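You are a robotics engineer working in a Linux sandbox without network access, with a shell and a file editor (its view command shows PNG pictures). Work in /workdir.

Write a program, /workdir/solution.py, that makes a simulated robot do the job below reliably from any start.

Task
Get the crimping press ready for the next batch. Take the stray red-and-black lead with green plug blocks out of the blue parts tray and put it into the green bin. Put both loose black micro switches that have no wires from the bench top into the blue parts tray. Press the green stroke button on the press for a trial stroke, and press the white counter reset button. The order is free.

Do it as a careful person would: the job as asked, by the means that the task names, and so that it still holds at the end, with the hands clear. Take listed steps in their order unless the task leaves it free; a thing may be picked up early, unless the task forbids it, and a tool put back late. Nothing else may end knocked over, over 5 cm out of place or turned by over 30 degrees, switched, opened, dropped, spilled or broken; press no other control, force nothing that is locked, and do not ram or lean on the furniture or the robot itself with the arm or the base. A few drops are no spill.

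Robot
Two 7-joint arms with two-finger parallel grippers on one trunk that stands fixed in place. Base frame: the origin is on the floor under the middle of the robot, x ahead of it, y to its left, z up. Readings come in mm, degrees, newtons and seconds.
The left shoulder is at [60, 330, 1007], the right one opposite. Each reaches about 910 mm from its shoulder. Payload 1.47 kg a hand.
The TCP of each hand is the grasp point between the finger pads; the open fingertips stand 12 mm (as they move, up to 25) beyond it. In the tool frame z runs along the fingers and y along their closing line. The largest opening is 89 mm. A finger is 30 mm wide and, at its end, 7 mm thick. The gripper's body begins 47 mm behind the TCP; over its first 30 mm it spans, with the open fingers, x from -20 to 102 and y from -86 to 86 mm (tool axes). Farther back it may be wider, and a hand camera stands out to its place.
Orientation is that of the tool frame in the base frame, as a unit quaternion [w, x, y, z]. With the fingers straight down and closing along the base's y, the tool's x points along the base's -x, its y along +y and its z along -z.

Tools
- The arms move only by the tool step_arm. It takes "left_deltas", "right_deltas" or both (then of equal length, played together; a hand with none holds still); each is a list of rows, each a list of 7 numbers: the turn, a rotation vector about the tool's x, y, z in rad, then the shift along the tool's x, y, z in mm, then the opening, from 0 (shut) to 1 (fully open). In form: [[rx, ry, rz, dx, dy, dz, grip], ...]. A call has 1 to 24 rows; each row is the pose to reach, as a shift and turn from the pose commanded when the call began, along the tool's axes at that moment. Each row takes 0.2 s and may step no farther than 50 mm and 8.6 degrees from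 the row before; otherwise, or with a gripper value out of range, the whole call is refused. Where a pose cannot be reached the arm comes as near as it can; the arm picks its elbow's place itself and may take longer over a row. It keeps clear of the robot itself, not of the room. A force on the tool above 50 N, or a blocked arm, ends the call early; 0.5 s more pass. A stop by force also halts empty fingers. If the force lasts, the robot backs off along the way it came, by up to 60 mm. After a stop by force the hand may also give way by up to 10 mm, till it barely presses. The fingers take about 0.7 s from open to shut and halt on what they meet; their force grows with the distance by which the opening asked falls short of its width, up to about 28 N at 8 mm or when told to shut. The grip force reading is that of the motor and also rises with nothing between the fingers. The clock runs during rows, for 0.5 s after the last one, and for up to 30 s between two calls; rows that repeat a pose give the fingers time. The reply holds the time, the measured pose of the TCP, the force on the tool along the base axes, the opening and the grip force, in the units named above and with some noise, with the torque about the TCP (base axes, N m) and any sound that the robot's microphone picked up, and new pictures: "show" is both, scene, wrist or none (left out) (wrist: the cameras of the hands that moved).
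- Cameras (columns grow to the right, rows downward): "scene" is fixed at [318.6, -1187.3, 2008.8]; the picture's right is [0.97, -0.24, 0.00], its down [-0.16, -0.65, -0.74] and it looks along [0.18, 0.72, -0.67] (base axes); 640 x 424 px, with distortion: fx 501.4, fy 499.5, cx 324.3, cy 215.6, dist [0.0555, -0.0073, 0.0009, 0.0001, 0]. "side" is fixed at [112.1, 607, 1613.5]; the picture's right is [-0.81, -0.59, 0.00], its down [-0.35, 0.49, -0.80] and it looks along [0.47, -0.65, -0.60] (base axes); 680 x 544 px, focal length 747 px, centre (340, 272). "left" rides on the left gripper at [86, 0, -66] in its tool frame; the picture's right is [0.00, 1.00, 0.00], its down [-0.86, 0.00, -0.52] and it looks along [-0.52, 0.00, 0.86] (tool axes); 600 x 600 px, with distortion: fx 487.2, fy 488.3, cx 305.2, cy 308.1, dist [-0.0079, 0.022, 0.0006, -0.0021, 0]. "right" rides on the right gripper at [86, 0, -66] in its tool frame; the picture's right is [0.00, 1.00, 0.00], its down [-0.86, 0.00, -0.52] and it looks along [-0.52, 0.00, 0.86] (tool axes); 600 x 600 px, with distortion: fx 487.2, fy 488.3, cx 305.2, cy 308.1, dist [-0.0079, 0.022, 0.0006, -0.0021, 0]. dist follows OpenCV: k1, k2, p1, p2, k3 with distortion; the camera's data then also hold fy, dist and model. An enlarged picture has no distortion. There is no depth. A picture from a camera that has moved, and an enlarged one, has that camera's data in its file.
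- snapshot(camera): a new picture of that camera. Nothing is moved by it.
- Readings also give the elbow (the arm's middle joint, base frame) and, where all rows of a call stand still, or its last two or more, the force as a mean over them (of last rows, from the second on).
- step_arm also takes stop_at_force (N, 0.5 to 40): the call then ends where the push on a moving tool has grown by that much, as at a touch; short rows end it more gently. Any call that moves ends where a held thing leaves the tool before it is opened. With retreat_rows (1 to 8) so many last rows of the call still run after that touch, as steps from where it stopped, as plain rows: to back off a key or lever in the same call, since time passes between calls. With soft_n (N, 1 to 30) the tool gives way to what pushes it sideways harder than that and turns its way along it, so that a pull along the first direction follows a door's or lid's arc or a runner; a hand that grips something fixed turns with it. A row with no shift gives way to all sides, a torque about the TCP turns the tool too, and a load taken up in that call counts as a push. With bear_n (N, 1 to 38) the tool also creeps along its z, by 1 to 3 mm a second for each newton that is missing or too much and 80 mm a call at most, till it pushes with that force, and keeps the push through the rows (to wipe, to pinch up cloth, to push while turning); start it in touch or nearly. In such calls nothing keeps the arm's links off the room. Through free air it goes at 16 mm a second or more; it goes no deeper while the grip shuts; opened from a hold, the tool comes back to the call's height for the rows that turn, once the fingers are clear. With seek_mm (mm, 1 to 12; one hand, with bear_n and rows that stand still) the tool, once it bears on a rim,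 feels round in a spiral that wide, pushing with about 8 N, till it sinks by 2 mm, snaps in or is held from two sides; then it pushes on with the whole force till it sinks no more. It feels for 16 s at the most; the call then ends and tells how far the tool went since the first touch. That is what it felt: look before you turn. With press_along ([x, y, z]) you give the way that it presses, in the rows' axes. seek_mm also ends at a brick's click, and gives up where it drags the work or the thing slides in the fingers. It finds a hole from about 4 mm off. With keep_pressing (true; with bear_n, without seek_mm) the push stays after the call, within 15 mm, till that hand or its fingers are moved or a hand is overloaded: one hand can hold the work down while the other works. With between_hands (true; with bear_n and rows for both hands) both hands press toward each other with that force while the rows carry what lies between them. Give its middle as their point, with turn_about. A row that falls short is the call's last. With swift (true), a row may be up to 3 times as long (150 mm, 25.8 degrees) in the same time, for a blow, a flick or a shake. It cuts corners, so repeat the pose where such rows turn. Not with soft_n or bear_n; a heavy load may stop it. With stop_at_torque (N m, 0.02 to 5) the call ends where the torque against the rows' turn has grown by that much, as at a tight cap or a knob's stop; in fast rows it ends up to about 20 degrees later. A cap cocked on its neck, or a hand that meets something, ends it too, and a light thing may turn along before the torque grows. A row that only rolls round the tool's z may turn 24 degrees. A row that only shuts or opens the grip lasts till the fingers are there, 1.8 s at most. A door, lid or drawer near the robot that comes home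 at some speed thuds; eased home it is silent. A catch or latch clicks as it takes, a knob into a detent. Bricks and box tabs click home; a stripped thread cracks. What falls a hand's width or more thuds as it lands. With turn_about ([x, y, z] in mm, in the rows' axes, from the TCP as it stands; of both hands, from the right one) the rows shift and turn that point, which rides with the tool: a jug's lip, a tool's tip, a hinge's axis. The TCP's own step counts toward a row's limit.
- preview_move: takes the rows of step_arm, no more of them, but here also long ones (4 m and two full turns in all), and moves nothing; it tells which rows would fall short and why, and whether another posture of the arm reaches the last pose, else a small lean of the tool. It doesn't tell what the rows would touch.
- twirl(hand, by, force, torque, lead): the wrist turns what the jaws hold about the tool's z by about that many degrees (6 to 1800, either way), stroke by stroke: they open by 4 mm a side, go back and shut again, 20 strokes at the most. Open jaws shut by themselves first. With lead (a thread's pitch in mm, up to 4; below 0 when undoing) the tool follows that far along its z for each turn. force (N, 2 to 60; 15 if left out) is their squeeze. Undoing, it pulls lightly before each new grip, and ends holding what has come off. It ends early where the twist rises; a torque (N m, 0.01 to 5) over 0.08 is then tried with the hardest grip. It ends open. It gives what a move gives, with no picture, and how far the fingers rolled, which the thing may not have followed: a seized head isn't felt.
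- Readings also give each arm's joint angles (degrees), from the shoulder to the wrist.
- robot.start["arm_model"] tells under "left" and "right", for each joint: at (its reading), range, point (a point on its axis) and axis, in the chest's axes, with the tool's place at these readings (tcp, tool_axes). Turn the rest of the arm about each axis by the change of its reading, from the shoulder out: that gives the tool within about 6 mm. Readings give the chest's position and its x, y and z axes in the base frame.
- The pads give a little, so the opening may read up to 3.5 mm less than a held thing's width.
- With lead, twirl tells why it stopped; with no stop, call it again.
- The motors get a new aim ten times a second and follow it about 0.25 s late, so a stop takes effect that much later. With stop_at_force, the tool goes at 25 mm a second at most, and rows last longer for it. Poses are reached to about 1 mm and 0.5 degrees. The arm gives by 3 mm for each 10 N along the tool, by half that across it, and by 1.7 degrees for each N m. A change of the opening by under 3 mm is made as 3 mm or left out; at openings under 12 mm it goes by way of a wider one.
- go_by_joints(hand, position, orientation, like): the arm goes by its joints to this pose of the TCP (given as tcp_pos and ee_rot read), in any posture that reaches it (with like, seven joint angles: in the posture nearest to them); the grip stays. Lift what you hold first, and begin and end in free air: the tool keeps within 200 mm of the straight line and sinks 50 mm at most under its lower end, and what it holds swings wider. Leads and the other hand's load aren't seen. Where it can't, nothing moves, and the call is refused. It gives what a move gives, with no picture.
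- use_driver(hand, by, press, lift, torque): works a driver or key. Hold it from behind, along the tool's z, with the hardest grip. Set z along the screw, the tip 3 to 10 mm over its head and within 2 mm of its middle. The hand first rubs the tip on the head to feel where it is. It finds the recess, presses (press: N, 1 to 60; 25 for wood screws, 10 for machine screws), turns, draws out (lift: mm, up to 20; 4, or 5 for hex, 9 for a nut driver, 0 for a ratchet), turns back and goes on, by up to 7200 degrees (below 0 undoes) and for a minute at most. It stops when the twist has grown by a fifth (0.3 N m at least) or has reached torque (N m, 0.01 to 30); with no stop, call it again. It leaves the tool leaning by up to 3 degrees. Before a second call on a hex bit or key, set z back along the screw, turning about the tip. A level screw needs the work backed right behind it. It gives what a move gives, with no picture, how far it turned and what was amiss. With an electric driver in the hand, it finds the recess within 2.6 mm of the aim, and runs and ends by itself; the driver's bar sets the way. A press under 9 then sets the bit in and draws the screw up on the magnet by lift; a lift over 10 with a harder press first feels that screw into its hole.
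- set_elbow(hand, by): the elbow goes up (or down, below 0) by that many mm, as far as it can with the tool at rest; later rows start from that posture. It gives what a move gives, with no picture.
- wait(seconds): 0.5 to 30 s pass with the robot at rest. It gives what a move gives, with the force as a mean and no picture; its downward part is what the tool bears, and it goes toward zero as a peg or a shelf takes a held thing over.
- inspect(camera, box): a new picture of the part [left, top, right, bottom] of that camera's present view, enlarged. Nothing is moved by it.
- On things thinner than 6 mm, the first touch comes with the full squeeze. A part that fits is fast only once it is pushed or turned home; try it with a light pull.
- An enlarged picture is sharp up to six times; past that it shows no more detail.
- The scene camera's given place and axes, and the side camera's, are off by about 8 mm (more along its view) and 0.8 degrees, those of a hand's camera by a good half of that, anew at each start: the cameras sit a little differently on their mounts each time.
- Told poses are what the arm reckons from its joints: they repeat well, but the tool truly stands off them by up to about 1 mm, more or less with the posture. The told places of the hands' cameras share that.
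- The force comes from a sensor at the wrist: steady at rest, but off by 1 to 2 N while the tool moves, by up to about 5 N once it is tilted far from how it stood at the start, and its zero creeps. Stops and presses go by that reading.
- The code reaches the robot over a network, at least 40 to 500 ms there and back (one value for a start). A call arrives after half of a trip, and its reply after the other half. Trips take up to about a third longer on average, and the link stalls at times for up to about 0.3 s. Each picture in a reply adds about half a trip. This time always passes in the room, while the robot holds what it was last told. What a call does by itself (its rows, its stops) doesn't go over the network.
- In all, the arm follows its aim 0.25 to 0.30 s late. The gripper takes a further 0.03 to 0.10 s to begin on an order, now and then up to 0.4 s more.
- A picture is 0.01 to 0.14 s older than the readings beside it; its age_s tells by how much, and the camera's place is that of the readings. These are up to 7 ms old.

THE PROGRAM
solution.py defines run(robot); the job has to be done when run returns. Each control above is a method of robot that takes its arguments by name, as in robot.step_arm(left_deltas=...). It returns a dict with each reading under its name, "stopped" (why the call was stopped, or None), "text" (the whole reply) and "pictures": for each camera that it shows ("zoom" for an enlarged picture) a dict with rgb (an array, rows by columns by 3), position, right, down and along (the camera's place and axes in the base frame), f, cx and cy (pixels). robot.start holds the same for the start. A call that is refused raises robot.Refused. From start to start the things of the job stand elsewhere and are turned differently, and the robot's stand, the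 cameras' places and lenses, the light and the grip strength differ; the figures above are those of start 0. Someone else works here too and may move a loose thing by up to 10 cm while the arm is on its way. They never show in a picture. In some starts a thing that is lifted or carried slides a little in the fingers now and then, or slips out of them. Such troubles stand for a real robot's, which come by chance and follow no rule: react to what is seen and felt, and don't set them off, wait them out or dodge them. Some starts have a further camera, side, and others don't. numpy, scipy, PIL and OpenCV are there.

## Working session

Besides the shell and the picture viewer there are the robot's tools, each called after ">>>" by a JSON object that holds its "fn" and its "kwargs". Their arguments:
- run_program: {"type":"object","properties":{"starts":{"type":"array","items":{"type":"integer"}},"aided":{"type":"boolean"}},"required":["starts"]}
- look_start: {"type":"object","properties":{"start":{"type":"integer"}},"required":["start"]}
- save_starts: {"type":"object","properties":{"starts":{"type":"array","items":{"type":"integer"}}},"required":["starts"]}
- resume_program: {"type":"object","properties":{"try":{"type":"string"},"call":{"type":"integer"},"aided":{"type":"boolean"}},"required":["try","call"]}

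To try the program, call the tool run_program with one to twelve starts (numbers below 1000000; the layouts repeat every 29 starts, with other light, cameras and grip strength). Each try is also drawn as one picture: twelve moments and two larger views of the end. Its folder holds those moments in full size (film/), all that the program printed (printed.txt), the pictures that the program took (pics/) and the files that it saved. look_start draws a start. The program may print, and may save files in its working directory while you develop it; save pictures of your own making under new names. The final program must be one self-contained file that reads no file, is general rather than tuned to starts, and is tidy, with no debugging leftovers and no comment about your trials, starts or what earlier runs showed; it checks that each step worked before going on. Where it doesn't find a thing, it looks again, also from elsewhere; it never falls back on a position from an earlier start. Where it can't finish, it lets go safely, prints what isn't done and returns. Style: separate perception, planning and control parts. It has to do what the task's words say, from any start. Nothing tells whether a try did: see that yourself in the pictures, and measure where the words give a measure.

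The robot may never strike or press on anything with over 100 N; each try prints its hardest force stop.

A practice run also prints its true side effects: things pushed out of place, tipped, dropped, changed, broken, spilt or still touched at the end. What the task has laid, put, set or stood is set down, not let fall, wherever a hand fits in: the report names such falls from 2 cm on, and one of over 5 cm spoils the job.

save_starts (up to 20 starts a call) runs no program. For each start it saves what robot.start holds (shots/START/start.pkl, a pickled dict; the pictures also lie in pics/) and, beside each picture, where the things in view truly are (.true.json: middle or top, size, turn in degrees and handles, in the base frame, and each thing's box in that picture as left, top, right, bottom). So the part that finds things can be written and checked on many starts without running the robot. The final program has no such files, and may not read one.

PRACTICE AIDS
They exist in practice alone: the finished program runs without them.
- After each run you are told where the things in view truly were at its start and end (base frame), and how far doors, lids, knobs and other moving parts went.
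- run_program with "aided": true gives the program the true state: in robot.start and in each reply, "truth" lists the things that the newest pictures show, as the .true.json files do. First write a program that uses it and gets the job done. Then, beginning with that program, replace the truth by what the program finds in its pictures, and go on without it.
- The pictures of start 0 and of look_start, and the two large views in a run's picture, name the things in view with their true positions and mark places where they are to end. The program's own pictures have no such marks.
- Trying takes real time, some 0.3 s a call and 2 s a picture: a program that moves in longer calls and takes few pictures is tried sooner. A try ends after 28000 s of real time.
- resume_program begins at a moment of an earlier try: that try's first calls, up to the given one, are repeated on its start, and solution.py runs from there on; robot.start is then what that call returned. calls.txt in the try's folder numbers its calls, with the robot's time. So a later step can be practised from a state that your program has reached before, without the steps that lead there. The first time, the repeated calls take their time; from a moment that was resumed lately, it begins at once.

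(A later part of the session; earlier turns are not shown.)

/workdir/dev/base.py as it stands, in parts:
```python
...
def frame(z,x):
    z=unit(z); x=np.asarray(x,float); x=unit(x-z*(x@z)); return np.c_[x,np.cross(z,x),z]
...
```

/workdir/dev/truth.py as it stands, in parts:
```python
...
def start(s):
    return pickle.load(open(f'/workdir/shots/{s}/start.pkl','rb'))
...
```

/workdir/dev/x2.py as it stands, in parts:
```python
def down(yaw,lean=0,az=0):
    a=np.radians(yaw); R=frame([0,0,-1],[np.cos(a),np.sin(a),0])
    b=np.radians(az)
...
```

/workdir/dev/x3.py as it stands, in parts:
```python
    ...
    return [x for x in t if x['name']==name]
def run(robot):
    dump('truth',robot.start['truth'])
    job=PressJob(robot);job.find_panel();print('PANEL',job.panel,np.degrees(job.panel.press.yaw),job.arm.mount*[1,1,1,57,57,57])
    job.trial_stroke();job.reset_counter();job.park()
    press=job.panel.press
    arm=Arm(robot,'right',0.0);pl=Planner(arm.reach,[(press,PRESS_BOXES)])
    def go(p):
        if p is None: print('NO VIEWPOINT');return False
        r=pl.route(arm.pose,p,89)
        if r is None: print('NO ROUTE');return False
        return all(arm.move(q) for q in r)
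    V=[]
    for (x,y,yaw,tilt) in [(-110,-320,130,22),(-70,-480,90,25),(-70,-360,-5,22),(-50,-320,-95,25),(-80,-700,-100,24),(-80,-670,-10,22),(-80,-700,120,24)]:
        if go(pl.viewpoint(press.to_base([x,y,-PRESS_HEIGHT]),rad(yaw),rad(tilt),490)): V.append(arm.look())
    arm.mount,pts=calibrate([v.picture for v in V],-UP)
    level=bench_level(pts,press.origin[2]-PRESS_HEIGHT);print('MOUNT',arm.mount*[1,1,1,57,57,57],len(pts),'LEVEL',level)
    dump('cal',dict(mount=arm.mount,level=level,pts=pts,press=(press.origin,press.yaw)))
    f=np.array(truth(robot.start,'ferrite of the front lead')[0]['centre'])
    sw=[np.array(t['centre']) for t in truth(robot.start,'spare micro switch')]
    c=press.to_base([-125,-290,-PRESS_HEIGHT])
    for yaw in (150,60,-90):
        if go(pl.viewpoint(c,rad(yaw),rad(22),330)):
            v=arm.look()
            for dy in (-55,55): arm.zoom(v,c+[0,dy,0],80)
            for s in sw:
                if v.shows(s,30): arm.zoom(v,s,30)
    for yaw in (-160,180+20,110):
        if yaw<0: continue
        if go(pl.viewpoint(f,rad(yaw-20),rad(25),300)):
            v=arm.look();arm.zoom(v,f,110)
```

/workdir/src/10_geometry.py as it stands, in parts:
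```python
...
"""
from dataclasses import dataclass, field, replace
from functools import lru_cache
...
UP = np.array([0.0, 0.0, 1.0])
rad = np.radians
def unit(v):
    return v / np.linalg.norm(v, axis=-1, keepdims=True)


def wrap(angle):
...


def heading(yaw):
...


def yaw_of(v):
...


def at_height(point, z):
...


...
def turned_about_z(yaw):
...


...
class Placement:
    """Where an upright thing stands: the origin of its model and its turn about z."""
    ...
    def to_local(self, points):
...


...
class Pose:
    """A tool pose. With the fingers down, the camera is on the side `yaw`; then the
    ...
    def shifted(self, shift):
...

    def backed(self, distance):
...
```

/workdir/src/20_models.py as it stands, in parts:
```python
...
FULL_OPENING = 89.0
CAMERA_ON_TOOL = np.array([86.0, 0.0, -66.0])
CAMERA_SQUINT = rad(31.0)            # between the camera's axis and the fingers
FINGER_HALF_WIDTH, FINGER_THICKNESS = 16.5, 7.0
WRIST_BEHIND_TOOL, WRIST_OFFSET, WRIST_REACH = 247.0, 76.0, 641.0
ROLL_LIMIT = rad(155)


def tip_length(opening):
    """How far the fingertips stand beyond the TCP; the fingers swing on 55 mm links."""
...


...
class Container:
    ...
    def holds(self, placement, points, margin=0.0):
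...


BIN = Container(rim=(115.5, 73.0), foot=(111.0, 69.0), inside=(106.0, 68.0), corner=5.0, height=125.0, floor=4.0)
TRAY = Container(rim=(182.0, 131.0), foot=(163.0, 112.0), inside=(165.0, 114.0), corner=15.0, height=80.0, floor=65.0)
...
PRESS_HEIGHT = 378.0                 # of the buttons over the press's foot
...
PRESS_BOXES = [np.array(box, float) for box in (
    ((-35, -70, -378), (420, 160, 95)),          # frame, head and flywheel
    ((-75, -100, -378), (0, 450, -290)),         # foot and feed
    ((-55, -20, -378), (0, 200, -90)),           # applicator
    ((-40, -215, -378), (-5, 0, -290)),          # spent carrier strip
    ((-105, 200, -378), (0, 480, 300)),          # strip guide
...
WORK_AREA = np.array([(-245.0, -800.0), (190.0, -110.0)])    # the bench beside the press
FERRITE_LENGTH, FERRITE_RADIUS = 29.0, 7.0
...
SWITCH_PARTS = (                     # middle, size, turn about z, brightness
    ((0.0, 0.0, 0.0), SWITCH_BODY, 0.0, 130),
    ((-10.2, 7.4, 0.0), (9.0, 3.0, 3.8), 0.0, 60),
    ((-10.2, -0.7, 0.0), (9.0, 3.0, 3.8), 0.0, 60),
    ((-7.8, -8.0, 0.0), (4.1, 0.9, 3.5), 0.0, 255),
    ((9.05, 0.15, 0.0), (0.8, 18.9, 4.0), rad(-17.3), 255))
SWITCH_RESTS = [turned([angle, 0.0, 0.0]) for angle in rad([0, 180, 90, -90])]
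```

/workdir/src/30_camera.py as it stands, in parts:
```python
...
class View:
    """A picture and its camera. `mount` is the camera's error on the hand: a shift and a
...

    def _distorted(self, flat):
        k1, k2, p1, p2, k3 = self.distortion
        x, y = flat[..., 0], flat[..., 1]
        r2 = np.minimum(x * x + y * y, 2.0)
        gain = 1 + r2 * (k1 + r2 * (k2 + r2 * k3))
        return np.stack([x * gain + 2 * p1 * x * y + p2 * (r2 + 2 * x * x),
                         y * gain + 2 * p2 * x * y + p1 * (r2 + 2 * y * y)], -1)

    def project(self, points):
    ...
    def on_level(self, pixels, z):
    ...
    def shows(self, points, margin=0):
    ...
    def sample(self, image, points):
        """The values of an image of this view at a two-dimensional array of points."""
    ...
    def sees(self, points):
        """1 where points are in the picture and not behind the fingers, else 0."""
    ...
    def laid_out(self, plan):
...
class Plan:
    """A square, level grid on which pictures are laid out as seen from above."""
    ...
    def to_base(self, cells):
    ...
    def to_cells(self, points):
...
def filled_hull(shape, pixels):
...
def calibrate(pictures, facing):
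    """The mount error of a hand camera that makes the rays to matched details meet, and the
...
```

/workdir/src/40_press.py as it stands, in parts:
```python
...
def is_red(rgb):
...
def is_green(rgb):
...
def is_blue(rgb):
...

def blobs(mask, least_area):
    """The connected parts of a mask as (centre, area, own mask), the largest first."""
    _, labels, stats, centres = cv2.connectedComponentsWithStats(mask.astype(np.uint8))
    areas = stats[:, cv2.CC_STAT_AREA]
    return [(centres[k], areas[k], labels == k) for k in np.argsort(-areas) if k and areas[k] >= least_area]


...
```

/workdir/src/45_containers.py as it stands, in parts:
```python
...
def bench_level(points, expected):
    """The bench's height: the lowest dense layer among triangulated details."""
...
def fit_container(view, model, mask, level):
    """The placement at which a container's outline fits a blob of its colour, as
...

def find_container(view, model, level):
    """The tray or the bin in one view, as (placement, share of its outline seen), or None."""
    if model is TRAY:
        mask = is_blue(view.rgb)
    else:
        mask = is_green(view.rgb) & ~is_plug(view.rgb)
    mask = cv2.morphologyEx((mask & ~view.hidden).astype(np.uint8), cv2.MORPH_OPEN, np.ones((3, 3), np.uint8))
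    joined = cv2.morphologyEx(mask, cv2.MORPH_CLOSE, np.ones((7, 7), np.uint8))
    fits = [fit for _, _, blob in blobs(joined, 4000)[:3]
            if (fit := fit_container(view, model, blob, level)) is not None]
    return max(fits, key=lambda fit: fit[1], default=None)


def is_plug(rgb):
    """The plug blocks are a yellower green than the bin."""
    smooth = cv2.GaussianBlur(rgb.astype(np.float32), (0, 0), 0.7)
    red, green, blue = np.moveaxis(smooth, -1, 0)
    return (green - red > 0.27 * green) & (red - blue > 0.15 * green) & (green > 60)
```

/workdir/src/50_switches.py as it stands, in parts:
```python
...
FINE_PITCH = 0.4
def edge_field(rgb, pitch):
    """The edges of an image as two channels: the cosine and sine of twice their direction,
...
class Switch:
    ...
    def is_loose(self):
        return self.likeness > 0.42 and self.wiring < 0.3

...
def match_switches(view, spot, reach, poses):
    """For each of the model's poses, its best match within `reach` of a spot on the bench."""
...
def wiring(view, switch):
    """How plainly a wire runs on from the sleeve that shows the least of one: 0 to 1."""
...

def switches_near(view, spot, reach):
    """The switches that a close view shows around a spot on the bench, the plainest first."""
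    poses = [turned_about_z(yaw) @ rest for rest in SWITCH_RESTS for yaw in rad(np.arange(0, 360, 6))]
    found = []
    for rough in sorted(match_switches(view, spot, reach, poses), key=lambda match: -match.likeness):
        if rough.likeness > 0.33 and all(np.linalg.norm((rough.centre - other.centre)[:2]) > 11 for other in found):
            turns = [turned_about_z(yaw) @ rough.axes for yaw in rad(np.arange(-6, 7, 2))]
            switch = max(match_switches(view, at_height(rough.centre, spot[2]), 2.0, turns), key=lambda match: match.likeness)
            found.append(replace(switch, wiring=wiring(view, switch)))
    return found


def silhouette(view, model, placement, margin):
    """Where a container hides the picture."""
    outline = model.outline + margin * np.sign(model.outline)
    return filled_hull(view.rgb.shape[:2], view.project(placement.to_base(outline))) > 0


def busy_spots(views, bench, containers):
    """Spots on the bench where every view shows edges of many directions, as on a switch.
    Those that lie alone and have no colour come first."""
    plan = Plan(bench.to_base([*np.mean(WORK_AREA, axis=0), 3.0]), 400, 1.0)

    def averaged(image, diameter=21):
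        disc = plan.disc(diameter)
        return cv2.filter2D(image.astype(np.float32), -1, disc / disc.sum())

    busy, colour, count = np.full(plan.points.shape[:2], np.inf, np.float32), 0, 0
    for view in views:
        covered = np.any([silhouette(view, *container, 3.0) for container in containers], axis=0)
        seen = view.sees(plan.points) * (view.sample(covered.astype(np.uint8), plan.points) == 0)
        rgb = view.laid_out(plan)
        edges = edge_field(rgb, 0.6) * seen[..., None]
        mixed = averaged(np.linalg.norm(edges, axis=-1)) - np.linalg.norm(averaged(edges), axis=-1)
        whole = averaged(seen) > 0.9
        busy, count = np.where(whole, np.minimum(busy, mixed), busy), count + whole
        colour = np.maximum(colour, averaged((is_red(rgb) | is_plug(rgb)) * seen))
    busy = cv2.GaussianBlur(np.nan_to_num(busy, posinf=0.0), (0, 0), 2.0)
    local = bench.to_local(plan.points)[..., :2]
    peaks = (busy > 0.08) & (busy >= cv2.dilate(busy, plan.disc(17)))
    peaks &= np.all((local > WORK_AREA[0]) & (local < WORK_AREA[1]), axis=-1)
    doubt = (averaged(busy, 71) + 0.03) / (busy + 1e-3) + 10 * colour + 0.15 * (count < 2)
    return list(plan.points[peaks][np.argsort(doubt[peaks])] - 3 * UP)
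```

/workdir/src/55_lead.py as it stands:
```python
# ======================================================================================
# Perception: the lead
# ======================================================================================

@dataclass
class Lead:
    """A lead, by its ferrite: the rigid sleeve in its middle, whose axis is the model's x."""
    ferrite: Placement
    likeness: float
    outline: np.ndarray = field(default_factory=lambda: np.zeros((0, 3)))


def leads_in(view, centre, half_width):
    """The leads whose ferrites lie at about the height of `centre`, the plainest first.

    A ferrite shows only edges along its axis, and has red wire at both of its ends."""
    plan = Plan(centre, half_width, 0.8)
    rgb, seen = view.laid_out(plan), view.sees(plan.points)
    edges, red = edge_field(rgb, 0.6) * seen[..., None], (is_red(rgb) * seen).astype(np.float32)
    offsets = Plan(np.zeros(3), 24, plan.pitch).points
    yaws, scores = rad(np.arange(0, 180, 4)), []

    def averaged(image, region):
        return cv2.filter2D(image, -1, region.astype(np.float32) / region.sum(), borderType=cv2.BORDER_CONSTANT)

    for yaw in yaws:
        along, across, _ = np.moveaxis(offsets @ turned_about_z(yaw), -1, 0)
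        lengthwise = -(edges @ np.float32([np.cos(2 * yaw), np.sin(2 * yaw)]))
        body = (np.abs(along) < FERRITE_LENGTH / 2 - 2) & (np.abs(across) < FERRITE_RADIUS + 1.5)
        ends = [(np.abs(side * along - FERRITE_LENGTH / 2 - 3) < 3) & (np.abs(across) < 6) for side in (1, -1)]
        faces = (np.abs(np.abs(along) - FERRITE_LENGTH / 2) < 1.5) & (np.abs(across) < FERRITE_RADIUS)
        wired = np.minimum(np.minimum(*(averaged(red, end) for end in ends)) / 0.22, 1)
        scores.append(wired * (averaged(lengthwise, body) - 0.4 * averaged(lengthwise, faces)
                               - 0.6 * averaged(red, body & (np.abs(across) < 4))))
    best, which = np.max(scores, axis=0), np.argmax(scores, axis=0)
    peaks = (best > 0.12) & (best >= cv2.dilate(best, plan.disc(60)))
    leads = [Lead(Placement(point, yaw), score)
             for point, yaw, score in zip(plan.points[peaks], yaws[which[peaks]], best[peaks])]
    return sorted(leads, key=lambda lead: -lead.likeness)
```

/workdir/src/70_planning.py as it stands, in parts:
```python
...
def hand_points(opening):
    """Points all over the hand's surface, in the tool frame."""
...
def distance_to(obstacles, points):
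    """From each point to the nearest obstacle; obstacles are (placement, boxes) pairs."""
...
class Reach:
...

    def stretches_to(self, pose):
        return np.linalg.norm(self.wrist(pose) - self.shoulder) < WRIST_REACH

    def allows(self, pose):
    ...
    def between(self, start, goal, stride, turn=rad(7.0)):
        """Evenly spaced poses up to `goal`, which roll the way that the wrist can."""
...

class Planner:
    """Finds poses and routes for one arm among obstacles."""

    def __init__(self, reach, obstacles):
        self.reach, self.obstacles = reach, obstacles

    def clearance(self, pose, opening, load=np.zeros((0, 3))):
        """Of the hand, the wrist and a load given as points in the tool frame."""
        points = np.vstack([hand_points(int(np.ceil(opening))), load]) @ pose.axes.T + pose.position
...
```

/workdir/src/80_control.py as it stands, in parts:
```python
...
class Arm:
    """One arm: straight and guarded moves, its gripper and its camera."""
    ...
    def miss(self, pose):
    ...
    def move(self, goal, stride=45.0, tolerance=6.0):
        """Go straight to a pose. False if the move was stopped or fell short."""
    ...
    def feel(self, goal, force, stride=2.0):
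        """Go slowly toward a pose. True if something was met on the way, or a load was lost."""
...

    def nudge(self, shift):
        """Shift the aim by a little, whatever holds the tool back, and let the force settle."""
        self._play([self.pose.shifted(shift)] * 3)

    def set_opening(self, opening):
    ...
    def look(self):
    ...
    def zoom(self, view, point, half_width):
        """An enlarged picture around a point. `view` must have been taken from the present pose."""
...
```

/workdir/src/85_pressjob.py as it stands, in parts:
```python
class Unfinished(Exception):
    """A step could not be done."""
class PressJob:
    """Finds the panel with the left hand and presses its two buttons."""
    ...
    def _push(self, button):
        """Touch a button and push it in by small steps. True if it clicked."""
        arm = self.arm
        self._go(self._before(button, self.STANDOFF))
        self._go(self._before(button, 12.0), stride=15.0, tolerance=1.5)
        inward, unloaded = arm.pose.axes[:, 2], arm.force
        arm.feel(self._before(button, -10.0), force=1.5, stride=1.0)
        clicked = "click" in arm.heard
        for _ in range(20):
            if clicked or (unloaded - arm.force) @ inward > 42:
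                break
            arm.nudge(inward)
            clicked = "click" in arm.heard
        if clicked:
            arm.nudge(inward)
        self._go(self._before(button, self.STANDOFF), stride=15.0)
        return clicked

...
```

```bash
cd /workdir && df -h . | tail -1 && python3 - <<'EOF'
# ---- lead perception
open('src/55_lead.py','w').write('''# ======================================================================================
# Perception: the lead
# ======================================================================================

@dataclass
class Lead:
    """A lead, placed by the ferrite in its middle, whose axis is the model's x."""
    ferrite: Placement
    likeness: float
    outline: np.ndarray          # points of its red wire and plugs


def ferrite_scores(edges, red, pitch, yaw):
    """How much each cell of a plan looks like the middle of a ferrite that lies along `yaw`:
    edges along the axis between two end faces, and red wire at both ends."""
    along, across, _ = np.moveaxis(Plan(np.zeros(3), 24, pitch).points @ turned_about_z(yaw), -1, 0)
    past_end, across = np.abs(along) - FERRITE_LENGTH / 2, np.abs(across)
    lengthwise = -(edges @ np.float32([np.cos(2 * yaw), np.sin(2 * yaw)]))
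    ends = [averaged(red, (side * along > 0) & (np.abs(past_end - 3) < 3) & (across < 6)) for side in (1, -1)]
    return np.minimum(np.minimum(*ends) / 0.22, 1) * (
        averaged(lengthwise, (past_end < -2) & (across < FERRITE_RADIUS + 1.5))
        - 0.4 * averaged(lengthwise, (np.abs(past_end) < 1.5) & (across < FERRITE_RADIUS))
        - 0.6 * averaged(red, (past_end < -2) & (across < 4)))


def lead_outline(view, ferrite):
    """Points of the red wire and the green plugs that hang together with a ferrite."""
    plan = Plan(ferrite, 120, 1.0)
    rgb = view.laid_out(plan)
    coloured = (is_red(rgb) | is_plug(rgb)) & (view.sees(plan.points) > 0)
    _, labels = cv2.connectedComponents(cv2.dilate(coloured.astype(np.uint8), plan.disc(34)))
    return np.vstack([ferrite, plan.points[coloured & (labels == labels[plan.middle, plan.middle])][::5]])


def leads_near(view, centre, reach):
    """The leads whose ferrites lie around `centre` and at its height."""
    plan = Plan(centre, reach + 24, 0.8)
    rgb, seen = view.laid_out(plan), view.sees(plan.points)
    edges, red = edge_field(rgb, 0.6) * seen[..., None], is_red(rgb) * seen
    best = np.max([ferrite_scores(edges, red, plan.pitch, yaw) for yaw in rad(np.arange(0, 180, 6))], axis=0)
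    peaks = (best > 0.42) & (best >= cv2.dilate(best, plan.disc(40)))
    grain = averaged(edges, plan.disc(15))
    return [Lead(Placement(point, yaw_of(-direction) / 2), score, lead_outline(view, point))
            for point, direction, score in zip(plan.points[peaks], grain[peaks], best[peaks])]


def leads_in(view, cell):
    """All leads in a picture, the plainest first."""
    leads = []
    for pixel, _, _ in blobs(cv2.dilate((is_red(view.rgb) & ~view.hidden).astype(np.uint8), np.ones((15, 15))), 700):
        centre = cell.resting_place(view, pixel, FERRITE_RADIUS)
        if cell.is_near_work(centre):
            leads += leads_near(view, centre, 70)
    return sorted(leads, key=lambda lead: -lead.likeness)


''')
# ---- containers and the cell
s=open('src/45_containers.py').read()
a=s.index('def find_container')
s=s[:a]+'''def colour_mask(view, model):
    mask = is_blue(view.rgb) if model is TRAY else is_green(view.rgb) & ~is_plug(view.rgb)
    return cv2.morphologyEx((mask & ~view.hidden).astype(np.uint8), cv2.MORPH_OPEN, np.ones((3, 3), np.uint8))


def find_container(views, model, level):
    """The tray's or the bin's placement, from the views that agree with the fullest one, or None."""
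    fits = []
    for view in views:
        joined = cv2.morphologyEx(colour_mask(view, model), cv2.MORPH_CLOSE, np.ones((7, 7), np.uint8))
        fits += [fit for _, _, blob in blobs(joined, 4000)[:3]
                 if (fit := fit_container(view, model, blob, level)) is not None and fit[1] > 0.38]
    if not fits:
        return None
    best, _ = max(fits, key=lambda fit: fit[1])
    offsets = np.array([[*(other.origin - best.origin), 50 * wrap(2 * (other.yaw - best.yaw))] for other, _ in fits])
    weights = [share ** 2 for _, share in fits] * (np.linalg.norm(offsets, axis=1) < 12)
    offset = np.average(offsets, axis=0, weights=weights)
    return Placement(best.origin + offset[:3], best.yaw + offset[3] / 100)


def silhouette(view, model, placement, margin):
    """Where a container that is wider by `margin` would hide the picture."""
    outline = model.outline + margin * np.sign(model.outline) * [1, 1, 0]
    return filled_hull(view.rgb.shape[:2], view.project(placement.to_base(outline))) > 0


def is_still_there(view, model, placement):
    """Whether a container's colour ends where it should, as far as a close view shows its rim."""
    mask = colour_mask(view, model)
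    deep, inner, outer, far = (silhouette(view, model, placement, margin) for margin in (-11, -5, 6, 14))
    rim, beside = mask[inner & ~deep & ~view.hidden], mask[far & ~outer & ~view.hidden]
    return rim.sum() >= 0.55 * rim.size - 200 and beside.sum() <= 0.1 * beside.size + 200


@dataclass
class Cell:
    """What is known of the bench: the press, the bench's height and the containers."""
    press: Placement
    level: float
    places: dict = field(default_factory=dict)

    @property
    def bench(self):
        return Placement(at_height(self.press.origin, self.level), self.press.yaw)

    @property
    def obstacles(self):
        return [(self.press, PRESS_BOXES)] + [(placement, model.walls) for model, placement in self.places.items()]

    def holder(self, point):
        """The container that a point lies over, or None."""
        return next((model for model, placement in self.places.items() if model.holds(placement, point)), None)

    def resting_place(self, view, pixel, height):
        """Where a thing is that is seen at a pixel and rests `height` over the bench or a container's floor."""
        for model in self.places:
            point = view.on_level(pixel, self.level + model.floor + height)
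            if self.holder(point) is model:
                return point
        return view.on_level(pixel, self.level + height)

    def is_near_work(self, points, margin=150.0):
        local = self.bench.to_local(points)[..., :2]
        return np.all((local > WORK_AREA[0] - [0, margin]) & (local < WORK_AREA[1] + margin), axis=-1)


'''
open('src/45_containers.py','w').write(s)
s=open('src/40_press.py').read()
s=s.replace('''def blobs(mask''','''def is_plug(rgb):
    """The plug blocks are a yellower green than the bin."""
    red, green, blue = np.moveaxis(cv2.GaussianBlur(rgb.astype(np.float32), (0, 0), 0.7), -1, 0)
    return (green - red > 0.27 * green) & (red - blue > 0.15 * green) & (green > 60)


def averaged(image, region):
    """The mean of an image over a region around each of its cells."""
    kernel = region.astype(np.float32) / region.sum()
    return cv2.filter2D(image.astype(np.float32), -1, kernel, borderType=cv2.BORDER_CONSTANT)


def blobs(mask''')
open('src/40_press.py','w').write(s)
# ---- switches
s=open('src/50_switches.py').read()
a=s.index('def silhouette')
s=s[:a]+'''def busy_spots(views, cell):
    """Spots on the bench where every view shows edges of many directions, as on a switch.
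    Those that lie alone and have no colour come first."""
    plan = Plan(cell.bench.to_base([*np.mean(WORK_AREA, axis=0), 3.0]), 400, 1.0)
    disc = plan.disc(21)
    busy, colour, count = np.full(plan.points.shape[:2], np.inf, np.float32), 0, 0
    for view in views:
        covered = np.any([silhouette(view, *container, 3.0) for container in cell.places.items()], axis=0)
        seen = view.sees(plan.points) * (view.sample(covered.astype(np.uint8), plan.points) == 0)
        rgb = view.laid_out(plan)
        edges = edge_field(rgb, 0.6) * seen[..., None]
        mixed = averaged(np.linalg.norm(edges, axis=-1), disc) - np.linalg.norm(averaged(edges, disc), axis=-1)
        whole = averaged(seen, disc) > 0.9
        busy, count = np.where(whole, np.minimum(busy, mixed), busy), count + whole
        colour = np.maximum(colour, averaged((is_red(rgb) | is_plug(rgb)) * seen, disc))
    busy = cv2.GaussianBlur(np.nan_to_num(busy, posinf=0.0), (0, 0), 2.0)
    peaks = (busy > 0.08) & (busy >= cv2.dilate(busy, plan.disc(21))) & cell.is_near_work(plan.points, 0.0)
    doubt = (averaged(busy, plan.disc(71)) + 0.03) / (busy + 1e-3) + 10 * colour + 0.15 * (count < 2)
    return list(plan.points[peaks][np.argsort(doubt[peaks])] - 3 * UP)


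class Clutter:
    """What lies on the bench around a switch: wires count a little, other switches a lot."""

    def __init__(self, view, switch, level):
        self.plan = plan = Plan(at_height(switch.centre, level + 3), 55, FINE_PITCH)
        shape = plan.points.shape[:2]
        own = filled_hull(shape, plan.to_cells(view.on_level(view.project(switch.points), plan.centre[2])))
        edges = np.linalg.norm(edge_field(view.laid_out(plan), FINE_PITCH), axis=-1)
        self.wires = edges * view.sees(plan.points) * (cv2.dilate(own, plan.disc(3)) == 0)
        solid = np.zeros(shape, np.uint8)
        for other in switches_near(view, at_height(switch.centre, level), 38, SWITCH_RESTS[:2]):
            if np.linalg.norm((other.centre - switch.centre)[:2]) > 12 and other.likeness > 0.38:
                for part in np.split(other.points, len(SWITCH_PARTS)):
                    solid |= filled_hull(shape, plan.to_cells(part))
        self.solid = np.clip(1 - ndimage.distance_transform_edt(1 - solid) * FINE_PITCH / 4, 0, 1) * solid.max()

    def cost(self, points):
        columns, rows = np.clip(np.round(self.plan.to_cells(points)), 0, 2 * self.plan.middle).astype(int).T
        return 10 * self.wires[rows, columns].mean() + 9 * self.solid[rows, columns].max()


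'''
s=s.replace("def switches_near(view, spot, reach):","def switches_near(view, spot, reach, rests=SWITCH_RESTS):").replace("for rest in SWITCH_RESTS for yaw","for rest in rests for yaw")
s=s.replace("self.likeness > 0.42 and self.wiring < 0.3","self.likeness > 0.46 and self.wiring < 0.45")
open('src/50_switches.py','w').write(s)

# ---- planning
s=open('src/70_planning.py').read()
a=s.index('class Planner')
s=s[:a]+'''NO_LOAD = np.zeros((0, 3))


class Planner:
    """Finds routes and viewpoints for one arm among obstacles."""

    def __init__(self, reach, obstacles):
        self.reach, self.obstacles = reach, obstacles

    def clearance(self, pose, opening, load=NO_LOAD):
        """Of the hand, the wrist and a load given as points in the tool frame."""
        points = np.vstack([hand_points(int(np.ceil(opening))), load]) @ pose.axes.T + pose.position
        wrist = self.reach.wrist(pose)
        forearm = np.array([wrist, wrist + 100 * unit(self.reach.shoulder + 200 * UP - wrist)])
        return min(distance_to(self.obstacles, points).min(), distance_to(self.obstacles, forearm).min() - 65)

    def is_free(self, poses, opening, margin, load=NO_LOAD):
        path = [pose for start, goal in zip(poses, poses[1:]) for pose in self.reach.between(start, goal, 20, rad(10))]
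        return (all(self.reach.stretches_to(pose, slack=3.0) for pose in path)
                and all(self.clearance(pose, opening, load) >= margin for pose in path))

    def within_reach(self, pose):
        """The pose drawn toward the shoulder, as little as the arm needs."""
        inward = -heading(self.reach.bearing(pose.position))
        while not self.reach.stretches_to(pose) and np.linalg.norm((pose.position - self.reach.shoulder)[:2]) > 300:
            pose = pose.shifted(10 * inward)
        return pose

    def route(self, start, goal, opening, load=NO_LOAD):
        """Poses that lead from `start` to `goal`: straight, else raised, else drawn in as well."""
        margin = min(25.0, self.clearance(start, opening, load) - 2, self.clearance(goal, opening, load) - 2)
        if self.is_free([start, goal], opening, margin, load):
            return [goal]
        top = max(start.position[2], goal.position[2])
        for draw_in, rise in product((0, 40, 100, 180), (0, 40, 80, 140)):
            via = [self.within_reach(replace(pose, position=at_height(pose.position, top + rise)
                                             - draw_in * heading(self.reach.bearing(pose.position))))
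                   for pose in (start, goal)]
            if self.is_free([start, *via, goal], opening, margin, load):
                return [*via, goal]
        return None

    def has_sight(self, camera, target):
        """Whether nothing stands between a camera and the things around a target."""
        line = target + np.linspace(0.06, 0.6, 14)[:, None] * (camera - target)
        return distance_to(self.obstacles, line).min() > 18

    def viewpoint(self, target, yaw, tilt, distance):
        """A free pose whose camera looks at `target` from about the given side, tilt and distance."""
        outward, options = heading(self.reach.bearing(target)), []
        for turn, nod, stretch, scale in product(rad([0, 20, -20, 40, -40, 70, -70, 110, -110, 160]), rad([0, -12]),
                                                 rad([0, 8, 16, 24]), (1.0, 0.88, 0.76)):
            lean = (CAMERA_SQUINT - tilt - nod) * heading(yaw + turn) + stretch * outward
            pose = viewing(target, yaw + turn, lean, distance * scale)
            if self.reach.allows(pose):
                blocked = not self.has_sight(pose.position + pose.axes @ CAMERA_ON_TOOL, target)
                options.append((abs(turn) + 2 * abs(nod) + 2 * stretch + 2 * (1 - scale) + 3 * blocked, pose))
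        return cheapest(options, lambda pose: self.clearance(pose, FULL_OPENING) > 35)


def cheapest(options, is_possible):
    """The possible one of (cost, choice) pairs that costs least, or None."""
    return next((choice for _, choice in sorted(options, key=lambda option: option[0]) if is_possible(choice)), None)


def viewing(target, yaw, lean, distance):
    """The pose whose camera has `target` in the middle of its picture."""
    pose = Pose(target, yaw, lean)
    sight = np.array([-np.sin(CAMERA_SQUINT), 0.0, np.cos(CAMERA_SQUINT)])
    return pose.shifted(-pose.axes @ (distance * sight + CAMERA_ON_TOOL))


'''
s=s.replace('''    def stretches_to(self, pose):
        return np.linalg.norm(self.wrist(pose) - self.shoulder) < WRIST_REACH''','''    def stretches_to(self, pose, slack=0.0):
        return np.linalg.norm(self.wrist(pose) - self.shoulder) < WRIST_REACH + slack''')
open('src/70_planning.py','w').write(s)

open('src/75_grasps.py','w').write('''HOVER = 60.0                         # how far back the hand takes its last look before a grasp


@dataclass
class Grasp:
    """The pose at which the fingertips touch down, their opening, and the thing's width."""
    pose: Pose
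    opening: float
    width: float


def touching_down(pose, opening, z):
    """The pose moved along the fingers until their lowest corner is at height `z`."""
    axes = pose.axes
    reach = np.abs(axes[2, :2]) @ [FINGER_HALF_WIDTH, opening / 2 + FINGER_THICKNESS]
    lowest = pose.position[2] + tip_length(opening) * axes[2, 2] - reach
    return pose.backed((lowest - z) / axes[2, 2])


def bite(grasp, point):
    """How far the fingertips reach past a point."""
    return tip_length(grasp.opening) - (point - grasp.pose.position) @ grasp.pose.axes[:, 2]


def can_approach(planner, grasp, margin):
    poses = [grasp.pose.backed(distance) for distance in (0.0, HOVER / 2, HOVER)]
    return (all(planner.reach.allows(pose) for pose in poses)
            and all(planner.clearance(pose, grasp.opening) > margin for pose in poses))


def leaning(yaw, pitch, roll):
    return pitch * heading(yaw) + roll * heading(yaw + np.pi / 2)


def plan_lead_grasp(planner, lead):
    """Across the ferrite, as upright as reach and walls allow."""
    centre, options = lead.ferrite.origin, []
    for flip, pitch, roll in product((0.0, np.pi), rad(np.arange(-24, 25, 4)), rad(np.arange(-26, 27, 2))):
        yaw = lead.ferrite.yaw + flip
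        pose = Pose(centre, yaw, leaning(yaw, pitch, roll))
        pose = pose.shifted(np.clip(20 * pitch, -4, 4) * pose.axes[:, 0])
        grasp = Grasp(touching_down(pose, 27.0, centre[2] - FERRITE_RADIUS), 27.0, 2 * FERRITE_RADIUS + 2)
        options.append((0.3 * abs(planner.reach.roll(pose)) - bite(grasp, centre), grasp))
    grasps = (cheapest(options, lambda grasp: can_approach(planner, grasp, margin)) for margin in (10.0, 1.0))
    return next(filter(None, grasps), None)


def plan_switch_grasp(planner, switch, clutter, level, failed):
    """On two faces of the body if there is room for that. Grasps like the `failed` ones cost more."""
    lever_yaw, points, options = yaw_of(switch.axes[:, 0]), switch.points, []
    for turn, gap, slide in product(rad(np.arange(0, 360, 15)), (6.0, 3.5), (0.0, 5.0, -5.0, 10.0, -10.0)):
        yaw = lever_yaw + turn
        along, across = heading(yaw), heading(yaw + np.pi / 2)
        spread = (points - switch.centre) @ across
        opening = np.ptp(spread) + 2 * gap
        middle = switch.centre + (spread.max() + spread.min()) / 2 * across + slide * along
        x, y = np.meshgrid(np.linspace(-1, 1, 17) * FINGER_HALF_WIDTH, np.arange(-gap + 1, FINGER_THICKNESS + 0.1, 1.5))
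        y = y + opening / 2
        swept = middle + np.outer([x, x], along) + np.outer([y, -y], across)
        cost = (4 * abs(np.sin(turn)) + 4 * abs(np.sin(2 * turn)) + 0.4 * (6 - gap) + 0.015 * slide ** 2
                + clutter.cost(swept) + 0.3 * abs(planner.reach.roll(Pose(middle, yaw)))
                + 4 * sum(abs(np.sin(yaw - other.pose.yaw)) < 0.2 for other in failed))
        for pitch, roll in product(rad([0, 8, -8, 16, -16, 24, -24]), rad([0, 5, -5])):
            grasp = Grasp(touching_down(Pose(middle, yaw, leaning(yaw, pitch, roll)), opening, level), opening, np.ptp(spread))
            depth = bite(grasp, switch.centre)
            if depth > -0.7:
                options.append((cost - 0.8 * min(depth, 3.3) + 3 * abs(pitch) + 3 * abs(roll), grasp))
    grasps = (cheapest(options, lambda grasp: can_approach(planner, grasp, margin)) for margin in (8.0, 3.0))
    return next(filter(None, grasps), None)


def as_load(lead, pose):
    """A lead's points in the tool frame, both as it lies and with its ends drooping."""
    droop = np.sum((lead.outline - lead.ferrite.origin) ** 2, axis=1) / 300
    return (np.vstack([lead.outline, lead.outline - np.outer(droop, UP)]) - pose.position) @ pose.axes


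def plan_into_bin(planner, cell, opening, load):
    """The pose on the bin's floor that leaves the hand and the lead the most room."""
    placement, options = cell.places[BIN], []
    for flip, turn, pitch, x, y in product((0.0, np.pi), rad([0, 6, -6, 12, -12]), rad([0, 6, -6, 12, -12]),
                                           (0, 8, -8, 16, -16), (0, 2, -2)):
        yaw = placement.yaw + flip + turn
        pose = Pose(placement.to_base([x, y, BIN.floor]), yaw, leaning(yaw, pitch, 0.0))
        pose = touching_down(pose, opening, cell.level + BIN.floor)
        if planner.reach.allows(pose) and planner.reach.allows(pose.shifted(OVER_BIN * UP)):
            room = np.array(BIN.inside) - np.abs(placement.to_local(load @ pose.axes.T + pose.position)[:, :2])
            hand = planner.clearance(pose, opening)
            options.append((-2 * min(hand, 12.0) - min(room.min(), 12.0) + 8 * abs(pitch)
                            + 0.3 * abs(planner.reach.roll(pose)), (pose, hand)))
    found = cheapest(options, lambda option: option[1] > 2.0)
    return found and found[0]


OVER_BIN, OVER_TRAY = BIN.height + 55.0, TRAY.height - TRAY.floor + 24.0


def plan_into_tray(planner, cell, start, opening, taken):
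    """The nearest pose on the heap that is well inside the tray and off the `taken` points."""
    placement, options = cell.places[TRAY], []
    for x, y, turn, lean in product(np.linspace(-110, 110, 7), np.linspace(-60, 60, 4),
                                    rad([0, 45, -45, 90, -90]), rad([0, 8, 16, 24])):
        spot = placement.to_base([x, y, TRAY.floor])
        if all(np.linalg.norm((spot - point)[:2]) > 50 for point in taken):
            pose = Pose(spot, start.yaw + turn, lean * heading(planner.reach.bearing(spot)))
            options.append((np.linalg.norm(spot - start.position) + 60 * abs(turn) + 500 * lean,
                            touching_down(pose, opening, spot[2])))
    return cheapest(options, lambda pose: planner.reach.allows(pose.shifted(OVER_TRAY * UP))
                    and planner.clearance(pose, opening) > 15)


''')

s=open('src/85_pressjob.py').read()
s=s.replace('''        clicked = "click" in arm.heard
        for _ in range(20):
            if clicked or (unloaded - arm.force) @ inward > 42:
                break
            arm.nudge(inward)
            clicked = "click" in arm.heard
        if clicked:
            arm.nudge(inward)
''','''        clicked, limit = False, 42.0
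        for _ in range(24):
            push = (unloaded - arm.force) @ inward
            if "click" in arm.heard and not clicked:
                clicked, limit = True, min(limit, push + 5.0)
            if push > limit:
                break
            arm.nudge(inward)
''').replace("Touch a button and push it in by small steps. True if it clicked.","Touch a button and push it home by small steps. True if it clicked.")
open('src/85_pressjob.py','w').write(s)

open('src/90_benchjob.py','w').write('''
class Setback(Exception):
    """An attempt failed in a way that a fresh look may mend."""


class BenchJob:
    """Moves the lead and the switches with the right hand."""

    ATTEMPTS = 7
    # Points on the bench in the press's frame, with the camera's side and tilt in degrees.
    SURVEY = ((-110, -320, 130, 22), (-70, -480, 90, 25), (-20, -330, -5, 25), (20, -300, -100, 22),
              (-80, -700, -100, 24), (-60, -670, -10, 22), (-80, -700, 120, 24))

    def __init__(self, robot, press):
        self.arm = Arm(robot, "right", rest_roll=0.0)
        self.cell = Cell(press, press.origin[2] - PRESS_HEIGHT)
        self.calibrated = False
        self.views = []              # of the last survey; emptied when things may have changed
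        self.spots = None            # places from that survey that may hold a loose switch
        self.other_leads = None      # the ferrites of the leads that belong on the bench
        self.set_down = []           # where switches were put into the tray
        self.failed_grasps = []
        self.holding = False

    @property
    def planner(self):
        return Planner(self.arm.reach, self.cell.obstacles)

    # ---- moving and looking

    def _go(self, pose, load=NO_LOAD):
        route = pose and self.planner.route(self.arm.pose, pose, self.arm.opening, load)
        if not route:
            raise Setback("there is no free way")
        for step in route:
            arrived = self.arm.move(step)
            self._check_load()
            if not arrived:
                raise Setback("the arm fell short")

    def _check_load(self):
        if self.holding and self.arm.is_empty:
            self.holding = False
            raise Setback("it slipped out of the fingers")

    def _look_at(self, target, yaw, tilt, distance, load=NO_LOAD):
        self._go(self.planner.viewpoint(target, yaw, tilt, distance), load)
        return self.arm.look()

    def _survey(self, turn=0.0):
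        """Look over the bench from all sides, and find the tray and the bin."""
        self.arm.set_opening(FULL_OPENING)
        views = []
        for x, y, yaw, tilt in self.SURVEY:
            with suppress(Setback):
                views.append(self._look_at(self.cell.bench.to_base([x, y, 0.0]), rad(yaw) + turn, rad(tilt), 490))
        if not self.calibrated:
            self.arm.mount, details = calibrate([view.picture for view in views], -UP)
            level = bench_level(details, self.cell.level)
            self.calibrated, self.cell.level = level is not None, level or self.cell.level
            views = [view.remounted(self.arm.mount) for view in views]
        for model in (TRAY, BIN):
            placement = find_container(views, model, self.cell.level)
            if placement is None:
                raise Setback("the tray or the bin was not found")
            self.cell.places[model] = placement
        self.views, self.spots = views, None

    def _find_again(self, model, load=NO_LOAD):
        """Look at a container from two sides, to place it anew."""
        middle = self.cell.places[model].to_base([0.0, 0.0, model.height / 2])
        bearing = self.arm.reach.bearing(middle)
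        views = [self._look_at(middle, bearing + rad(side), rad(20), 470, load) for side in (100, -100)]
        placement = find_container(views, model, self.cell.level)
        if placement is None:
            raise Setback("the tray or the bin was not found")
        self.cell.places[model] = placement

    # ---- picking up and setting down

    def _hover(self, grasp):
        if grasp is None:
            raise Setback("there is no room for a grasp")
        self.arm.set_opening(grasp.opening)
        self._go(grasp.pose.backed(HOVER))
        return self.arm.look()

    def _take(self, grasp, rise):
        """Feel down to the support, come up by `rise`, shut the fingers and lift."""
        arm = self.arm
        if not arm.move(grasp.pose.backed(18.0), stride=15.0, tolerance=0.8):
            raise Setback("the way down was blocked")
        arm.touch(grasp.pose.backed(-9.0), rise)
        arm.set_opening(0.0)
        if arm.is_empty or arm.width > grasp.width + 4:
            raise Setback("the grasp missed")
        self.holding = True
        snagged = arm.feel(arm.pose.backed(14.0), force=5.0)
        self._check_load()
        if snagged or not arm.move(grasp.pose.backed(HOVER), stride=15.0):
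            self._check_load()
            raise Setback("it does not come free")

    def _release(self, above):
        self.arm.set_opening(self.arm.width + 6.0)
        self.holding = False
        self.arm.feel(self.arm.pose.backed(10.0), force=6.0)
        self.arm.move(above, stride=20.0)

    def _put(self, model, plan, height, load):
        """Carry the load over a container, make sure that it still stands there, and set the load down."""
        arm = self.arm
        for _ in range(4):
            pose = plan()
            if pose is None:
                raise Setback("there is no room to set it down")
            above = pose.shifted(height * UP)
            self._go(above, load)
            if is_still_there(arm.look(), model, self.cell.places[model]):
                arm.move(above, tolerance=0.8)
                if not arm.feel(pose.shifted(16 * UP), force=6.0, stride=5.0):
                    arm.touch(pose.shifted(-12 * UP), 0.0)
                self._check_load()
                if arm.pose.position[2] < pose.position[2] + 14:
                    self._release(above)
                    return pose.position
                arm.move(above, stride=20.0)
            self._find_again(model, load)
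        raise Setback("the way into the container was blocked")

    def _back_off(self):
        """Set down whatever is held, right where the hand is, and lift the hand clear."""
        arm = self.arm
        if self.holding and not arm.is_empty:
            arm.touch(replace(arm.pose, position=at_height(arm.pose.position, self.cell.level)), 0.0, stride=3.0)
        if arm.opening == 0.0:
            arm.set_opening(arm.width + 6.0)
        self.holding = False
        if arm.pose.position[2] < self.cell.level + BIN.height + 70:
            arm.move(arm.pose.backed(25.0), stride=15.0)
            top = at_height(arm.pose.position, self.cell.level + BIN.height + 90)
            arm.move(self.planner.within_reach(replace(arm.pose, position=top)), stride=20.0)

    def _persist(self, step, name):
        """Try a step until it works, with a new survey after each setback."""
        for attempt in range(self.ATTEMPTS):
            try:
                if not self.views:
                    self._survey(rad((0, 25, -25)[attempt % 3]))
                return step(attempt)
            except Setback as setback:
                print(f"{name}: {setback}")
                self._back_off()
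                self.views = []
        raise Unfinished(f"gave up after {self.ATTEMPTS} attempts")

    # ---- the lead

    def _stray_lead(self, views):
        """The plainest lead in the views that is not one of those that belong on the bench."""
        leads = sorted((lead for view in views for lead in leads_in(view, self.cell)), key=lambda lead: -lead.likeness)
        if self.other_leads is None:
            self.other_leads = [lead.ferrite.origin for lead in leads if self.cell.holder(lead.ferrite.origin) is None]
        for lead in leads:
            place = lead.ferrite.origin
            if self.cell.holder(place) or all(np.linalg.norm(place - other) > 35 for other in self.other_leads):
                return lead
        raise Setback("the lead was not found")

    def _lies_in_bin(self, lead):
        return bool(np.all(BIN.holds(self.cell.places[BIN], lead.outline)))

    def _look_for_lead(self, place, attempt):
        side = self.arm.reach.bearing(place) + rad((120, -120, 60)[attempt % 3])
        return self._stray_lead([self._look_at(place, side, rad(15), 380)])

    def _move_lead(self, attempt):
        try:
            place = self._stray_lead(self.views).ferrite.origin
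        except Setback:
            place = self.cell.places[(BIN, TRAY)[attempt % 2]].origin
        lead = self._look_for_lead(place, attempt)
        if self._lies_in_bin(lead):
            return
        view = self._hover(plan_lead_grasp(self.planner, lead))
        seen = leads_near(view, lead.ferrite.origin, 12)
        if not seen or abs(np.sin(seen[0].ferrite.yaw - lead.ferrite.yaw)) > 0.25:
            raise Setback("it has moved")
        grasp = plan_lead_grasp(self.planner, seen[0])
        if grasp is None or self.arm.miss(grasp.pose.backed(HOVER)) > 25:
            self._hover(grasp)
        self._take(grasp, rise=0.3)
        load, opening = as_load(lead, grasp.pose), self.arm.width + 6
        place = self._put(BIN, lambda: plan_into_bin(self.planner, self.cell, opening, load), OVER_BIN, load)
        self.arm.set_opening(FULL_OPENING)
        if not self._lies_in_bin(self._look_for_lead(at_height(place, self.cell.level), attempt)):
            raise Setback("it does not lie wholly in the bin")

    def move_lead(self):
        self._persist(self._move_lead, "lead")

    # ---- the switches

    def _shows_well(self, view, spot):
        sight = view.origin - spot
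        return (np.linalg.norm(sight) < 460 and unit(sight)[2] > 0.78 and self.planner.has_sight(view.origin, spot)
                and view.sees(Plan(spot, 40, 20).points).all())

    def _find_loose_switch(self, attempt):
        """Enlarge one spot after another until a switch without wires shows."""
        if self.spots is None:
            self.spots = busy_spots(self.views, self.cell)
        self.arm.set_opening(FULL_OPENING)
        view = None
        while self.spots:
            spot = self.spots.pop(0)
            if view is None or not self._shows_well(view, spot):
                side = self.arm.reach.bearing(spot) + rad((90, -90, 0)[attempt % 3])
                if self.planner.viewpoint(spot, side, rad(22), 360) is None:
                    continue
                view = self._look_at(spot, side, rad(22), 360)
            close = self.arm.zoom(view, spot, 62)
            for switch in switches_near(close, spot, 20):
                if switch.is_loose:
                    return switch, Clutter(close, switch, self.cell.level)
        raise Setback("no loose switch was found")

    def _move_switch(self, attempt):
        switch, clutter = self._find_loose_switch(attempt)
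        grasp = plan_switch_grasp(self.planner, switch, clutter, self.cell.level, self.failed_grasps)
        view = self._hover(grasp)
        seen = confirmed(view, switch, self.cell.level)
        if seen is None:
            raise Setback("it has moved")
        self.failed_grasps.append(grasp)
        self._take(replace(grasp, pose=grasp.pose.shifted(seen.centre - switch.centre)), rise=0.8)
        self.failed_grasps = []
        load, opening = (switch.points - grasp.pose.position) @ grasp.pose.axes, self.arm.width + 6
        self.set_down.append(self._put(
            TRAY, lambda: plan_into_tray(self.planner, self.cell, self.arm.pose, opening, self.set_down), OVER_TRAY, load))

    def move_switch(self):
        self._persist(self._move_switch, "switch")

    def park(self):
        self._back_off()
        with suppress(Setback):
            self._go(Pose(self.arm.reach.shoulder + [300.0, 0.0, 150.0], 0.0))


''')
open('src/99_run.py','w').write('''def run(robot):
    undone = []

    def do(step, name):
        try:
            step()
        except (Unfinished, robot.Refused) as reason:
            undone.append(name)
            print(f"Not done: {name} ({reason})")

    press = PressJob(robot)
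    do(press.find_panel, "finding the press, and with it the whole job")
    if press.panel is not None:
        do(press.trial_stroke, "the trial stroke")
        do(press.reset_counter, "the counter reset")
    do(press.park, "parking the left hand")
    if press.panel is not None:
        bench = BenchJob(robot, press.panel.press)
        do(bench.move_lead, "the lead into the bin")
        do(bench.move_switch, "the first switch into the tray")
        do(bench.move_switch, "the second switch into the tray")
        do(bench.park, "parking the right hand")
    if not undone:
        print("The press is ready.")
''')
s=open('src/10_geometry.py').read()
s=s.replace("from dataclasses","from contextlib import suppress\nfrom dataclasses")
open('src/10_geometry.py','w').write(s)
s=open('src/30_camera.py').read()
s=s.replace('''    def _distorted(self''','''    def remounted(self, mount):
        view = View(self.picture, mount)
        view.hidden = self.hidden
        return view

    def _distorted(self''')
open('src/30_camera.py','w').write(s)
s=open('src/50_switches.py').read()
s=s.replace('''def busy_spots''','''def confirmed(view, switch, level):
    """The same switch as another view shows it, or None if it is gone, turned or wired after all."""
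    turns = [turned_about_z(yaw) @ switch.axes for yaw in rad(np.arange(-8, 9, 2))]
    again = max(match_switches(view, at_height(switch.centre, level), 6.0, turns), key=lambda match: match.likeness)
    return again if again.likeness > 0.42 and wiring(view, again) < 0.65 else None


def busy_spots''')
open('src/50_switches.py','w').write(s)
s=open('src/80_control.py').read()
s=s.replace('''    def nudge(self''','''    def touch(self, goal, rise, stride=1.2):
        """Feel toward a pose, then ease off until the tool is `rise` clear of what it met."""
        way, unloaded = unit(goal.position - self.pose.position), self.force
        if self.feel(goal, 2.5, stride):
            self.nudge(-way * (rise + GIVE * max((unloaded - self.force) @ way, 0.0)))

    @property
    def is_empty(self):
        return self.width < 3.0

    def nudge(self''')
open('src/80_control.py','w').write(s)
s=open('src/20_models.py').read()
s=s.replace("ROLL_LIMIT = rad(155)\n","ROLL_LIMIT = rad(155)\nGIVE = 0.3                           # of the arm along the tool, in mm for each newton\n")
open('src/20_models.py','w').write(s)
EOF
cat > dev/harness.py <<'EOF'


# ---- development harness (not part of the solution) ----
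import pickle as _pk, time as _time
np.set_printoptions(precision=1, suppress=True, linewidth=170)
_N, _print = [0], print
def log(*a):
    with open("log.txt", "a") as f: _print(*a, file=f)
def print(*a):
    _print(*a); log("##", *a)
def dump(tag, obj):
    _N[0] += 1
    _pk.dump(obj, open(f"d{_N[0]:03d}_{tag}.pkl", "wb"))
def plain(v):
    return dict(picture=v.picture, hidden=np.packbits(v.hidden), mount=getattr(v, "mount", None))
_play0, _look0, _zoom0, _read0 = Arm._play, Arm.look, Arm.zoom, Arm._read
def _read(self, reply):
    _read0(self, reply); self.reply = reply
def _play(self, poses, **o):
    _play0(self, poses, **o)
    log(f"  {self.side[0]} t{self.reply['time']:.0f} n{len(poses)}", self.pose.position, f"y{np.degrees(self.pose.yaw):.0f} l{np.degrees(np.linalg.norm(self.pose.lean)):.0f} m{self.miss(poses[-1]):.1f}",
          np.round(self.reply[self.side + '_joint angles']).astype(int), "F", self.force, f"w{self.width}", (self.stopped or "")[:110], self.heard)
def _look(self):
    v = _look0(self); v.mount = self.mount; dump("look_" + self.side, plain(v)); log("  look", _N[0]); return v
def _zoom(self, view, point, hw):
    v = _zoom0(self, view, point, hw); v.mount = self.mount; dump("zoom", dict(plain(v), point=point)); log("  zoom", _N[0], point); return v
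Arm._play, Arm.look, Arm.zoom, Arm._read = _play, _look, _zoom, _read
def _show(r):
    if isinstance(r, (list, tuple)): return "[" + "; ".join(_show(x) for x in r[:6]) + f"]{len(r)}"
    if isinstance(r, Placement): return f"{r.origin} {np.degrees(r.yaw):.1f}"
    if isinstance(r, Panel): return _show(r.press)
    if isinstance(r, Lead): return f"{_show(r.ferrite)} s{r.likeness:.2f} n{len(r.outline)}"
    if isinstance(r, Switch): return f"{r.centre} y{np.degrees(yaw_of(r.axes[:,0])):.0f} up{r.axes[2].round()} s{r.likeness:.2f} w{r.wiring:.2f}"
    if isinstance(r, Grasp): return f"{_show(r.pose)} o{r.opening:.1f} w{r.width:.1f}"
    if isinstance(r, Pose): return f"{r.position} y{np.degrees(r.yaw):.0f} lean{np.degrees(r.lean[:2])}"
    if isinstance(r, np.ndarray) and r.size > 8: return str(r.shape)
    return str(r)
def _trace(name):
    f = globals()[name]
    def g(*a, **k):
        t = _time.process_time(); r = f(*a, **k); log(f"> {name} {_time.process_time()-t:.1f}s", _show(r)); return r
    globals()[name] = g
for _n in ("locate_panel counter_changed counter_is_zero calibrate bench_level find_container is_still_there leads_near busy_spots switches_near confirmed "
           "plan_lead_grasp plan_switch_grasp plan_into_bin plan_into_tray").split():
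    _trace(_n)
_survey0 = BenchJob._survey
def _survey(self, *a):
    try: _survey0(self, *a)
    finally: dump("cal", dict(mount=self.arm.mount, level=self.cell.level, press=(self.cell.press.origin, self.cell.press.yaw),
                              places={("tray" if m is TRAY else "bin"): (p.origin, p.yaw) for m, p in self.cell.places.items()}))
BenchJob._survey = _survey
EOF
dev/build.sh dev
```

```text
/dev/vda        252G  1.9G   80G   3% /
1613 solution.py
```

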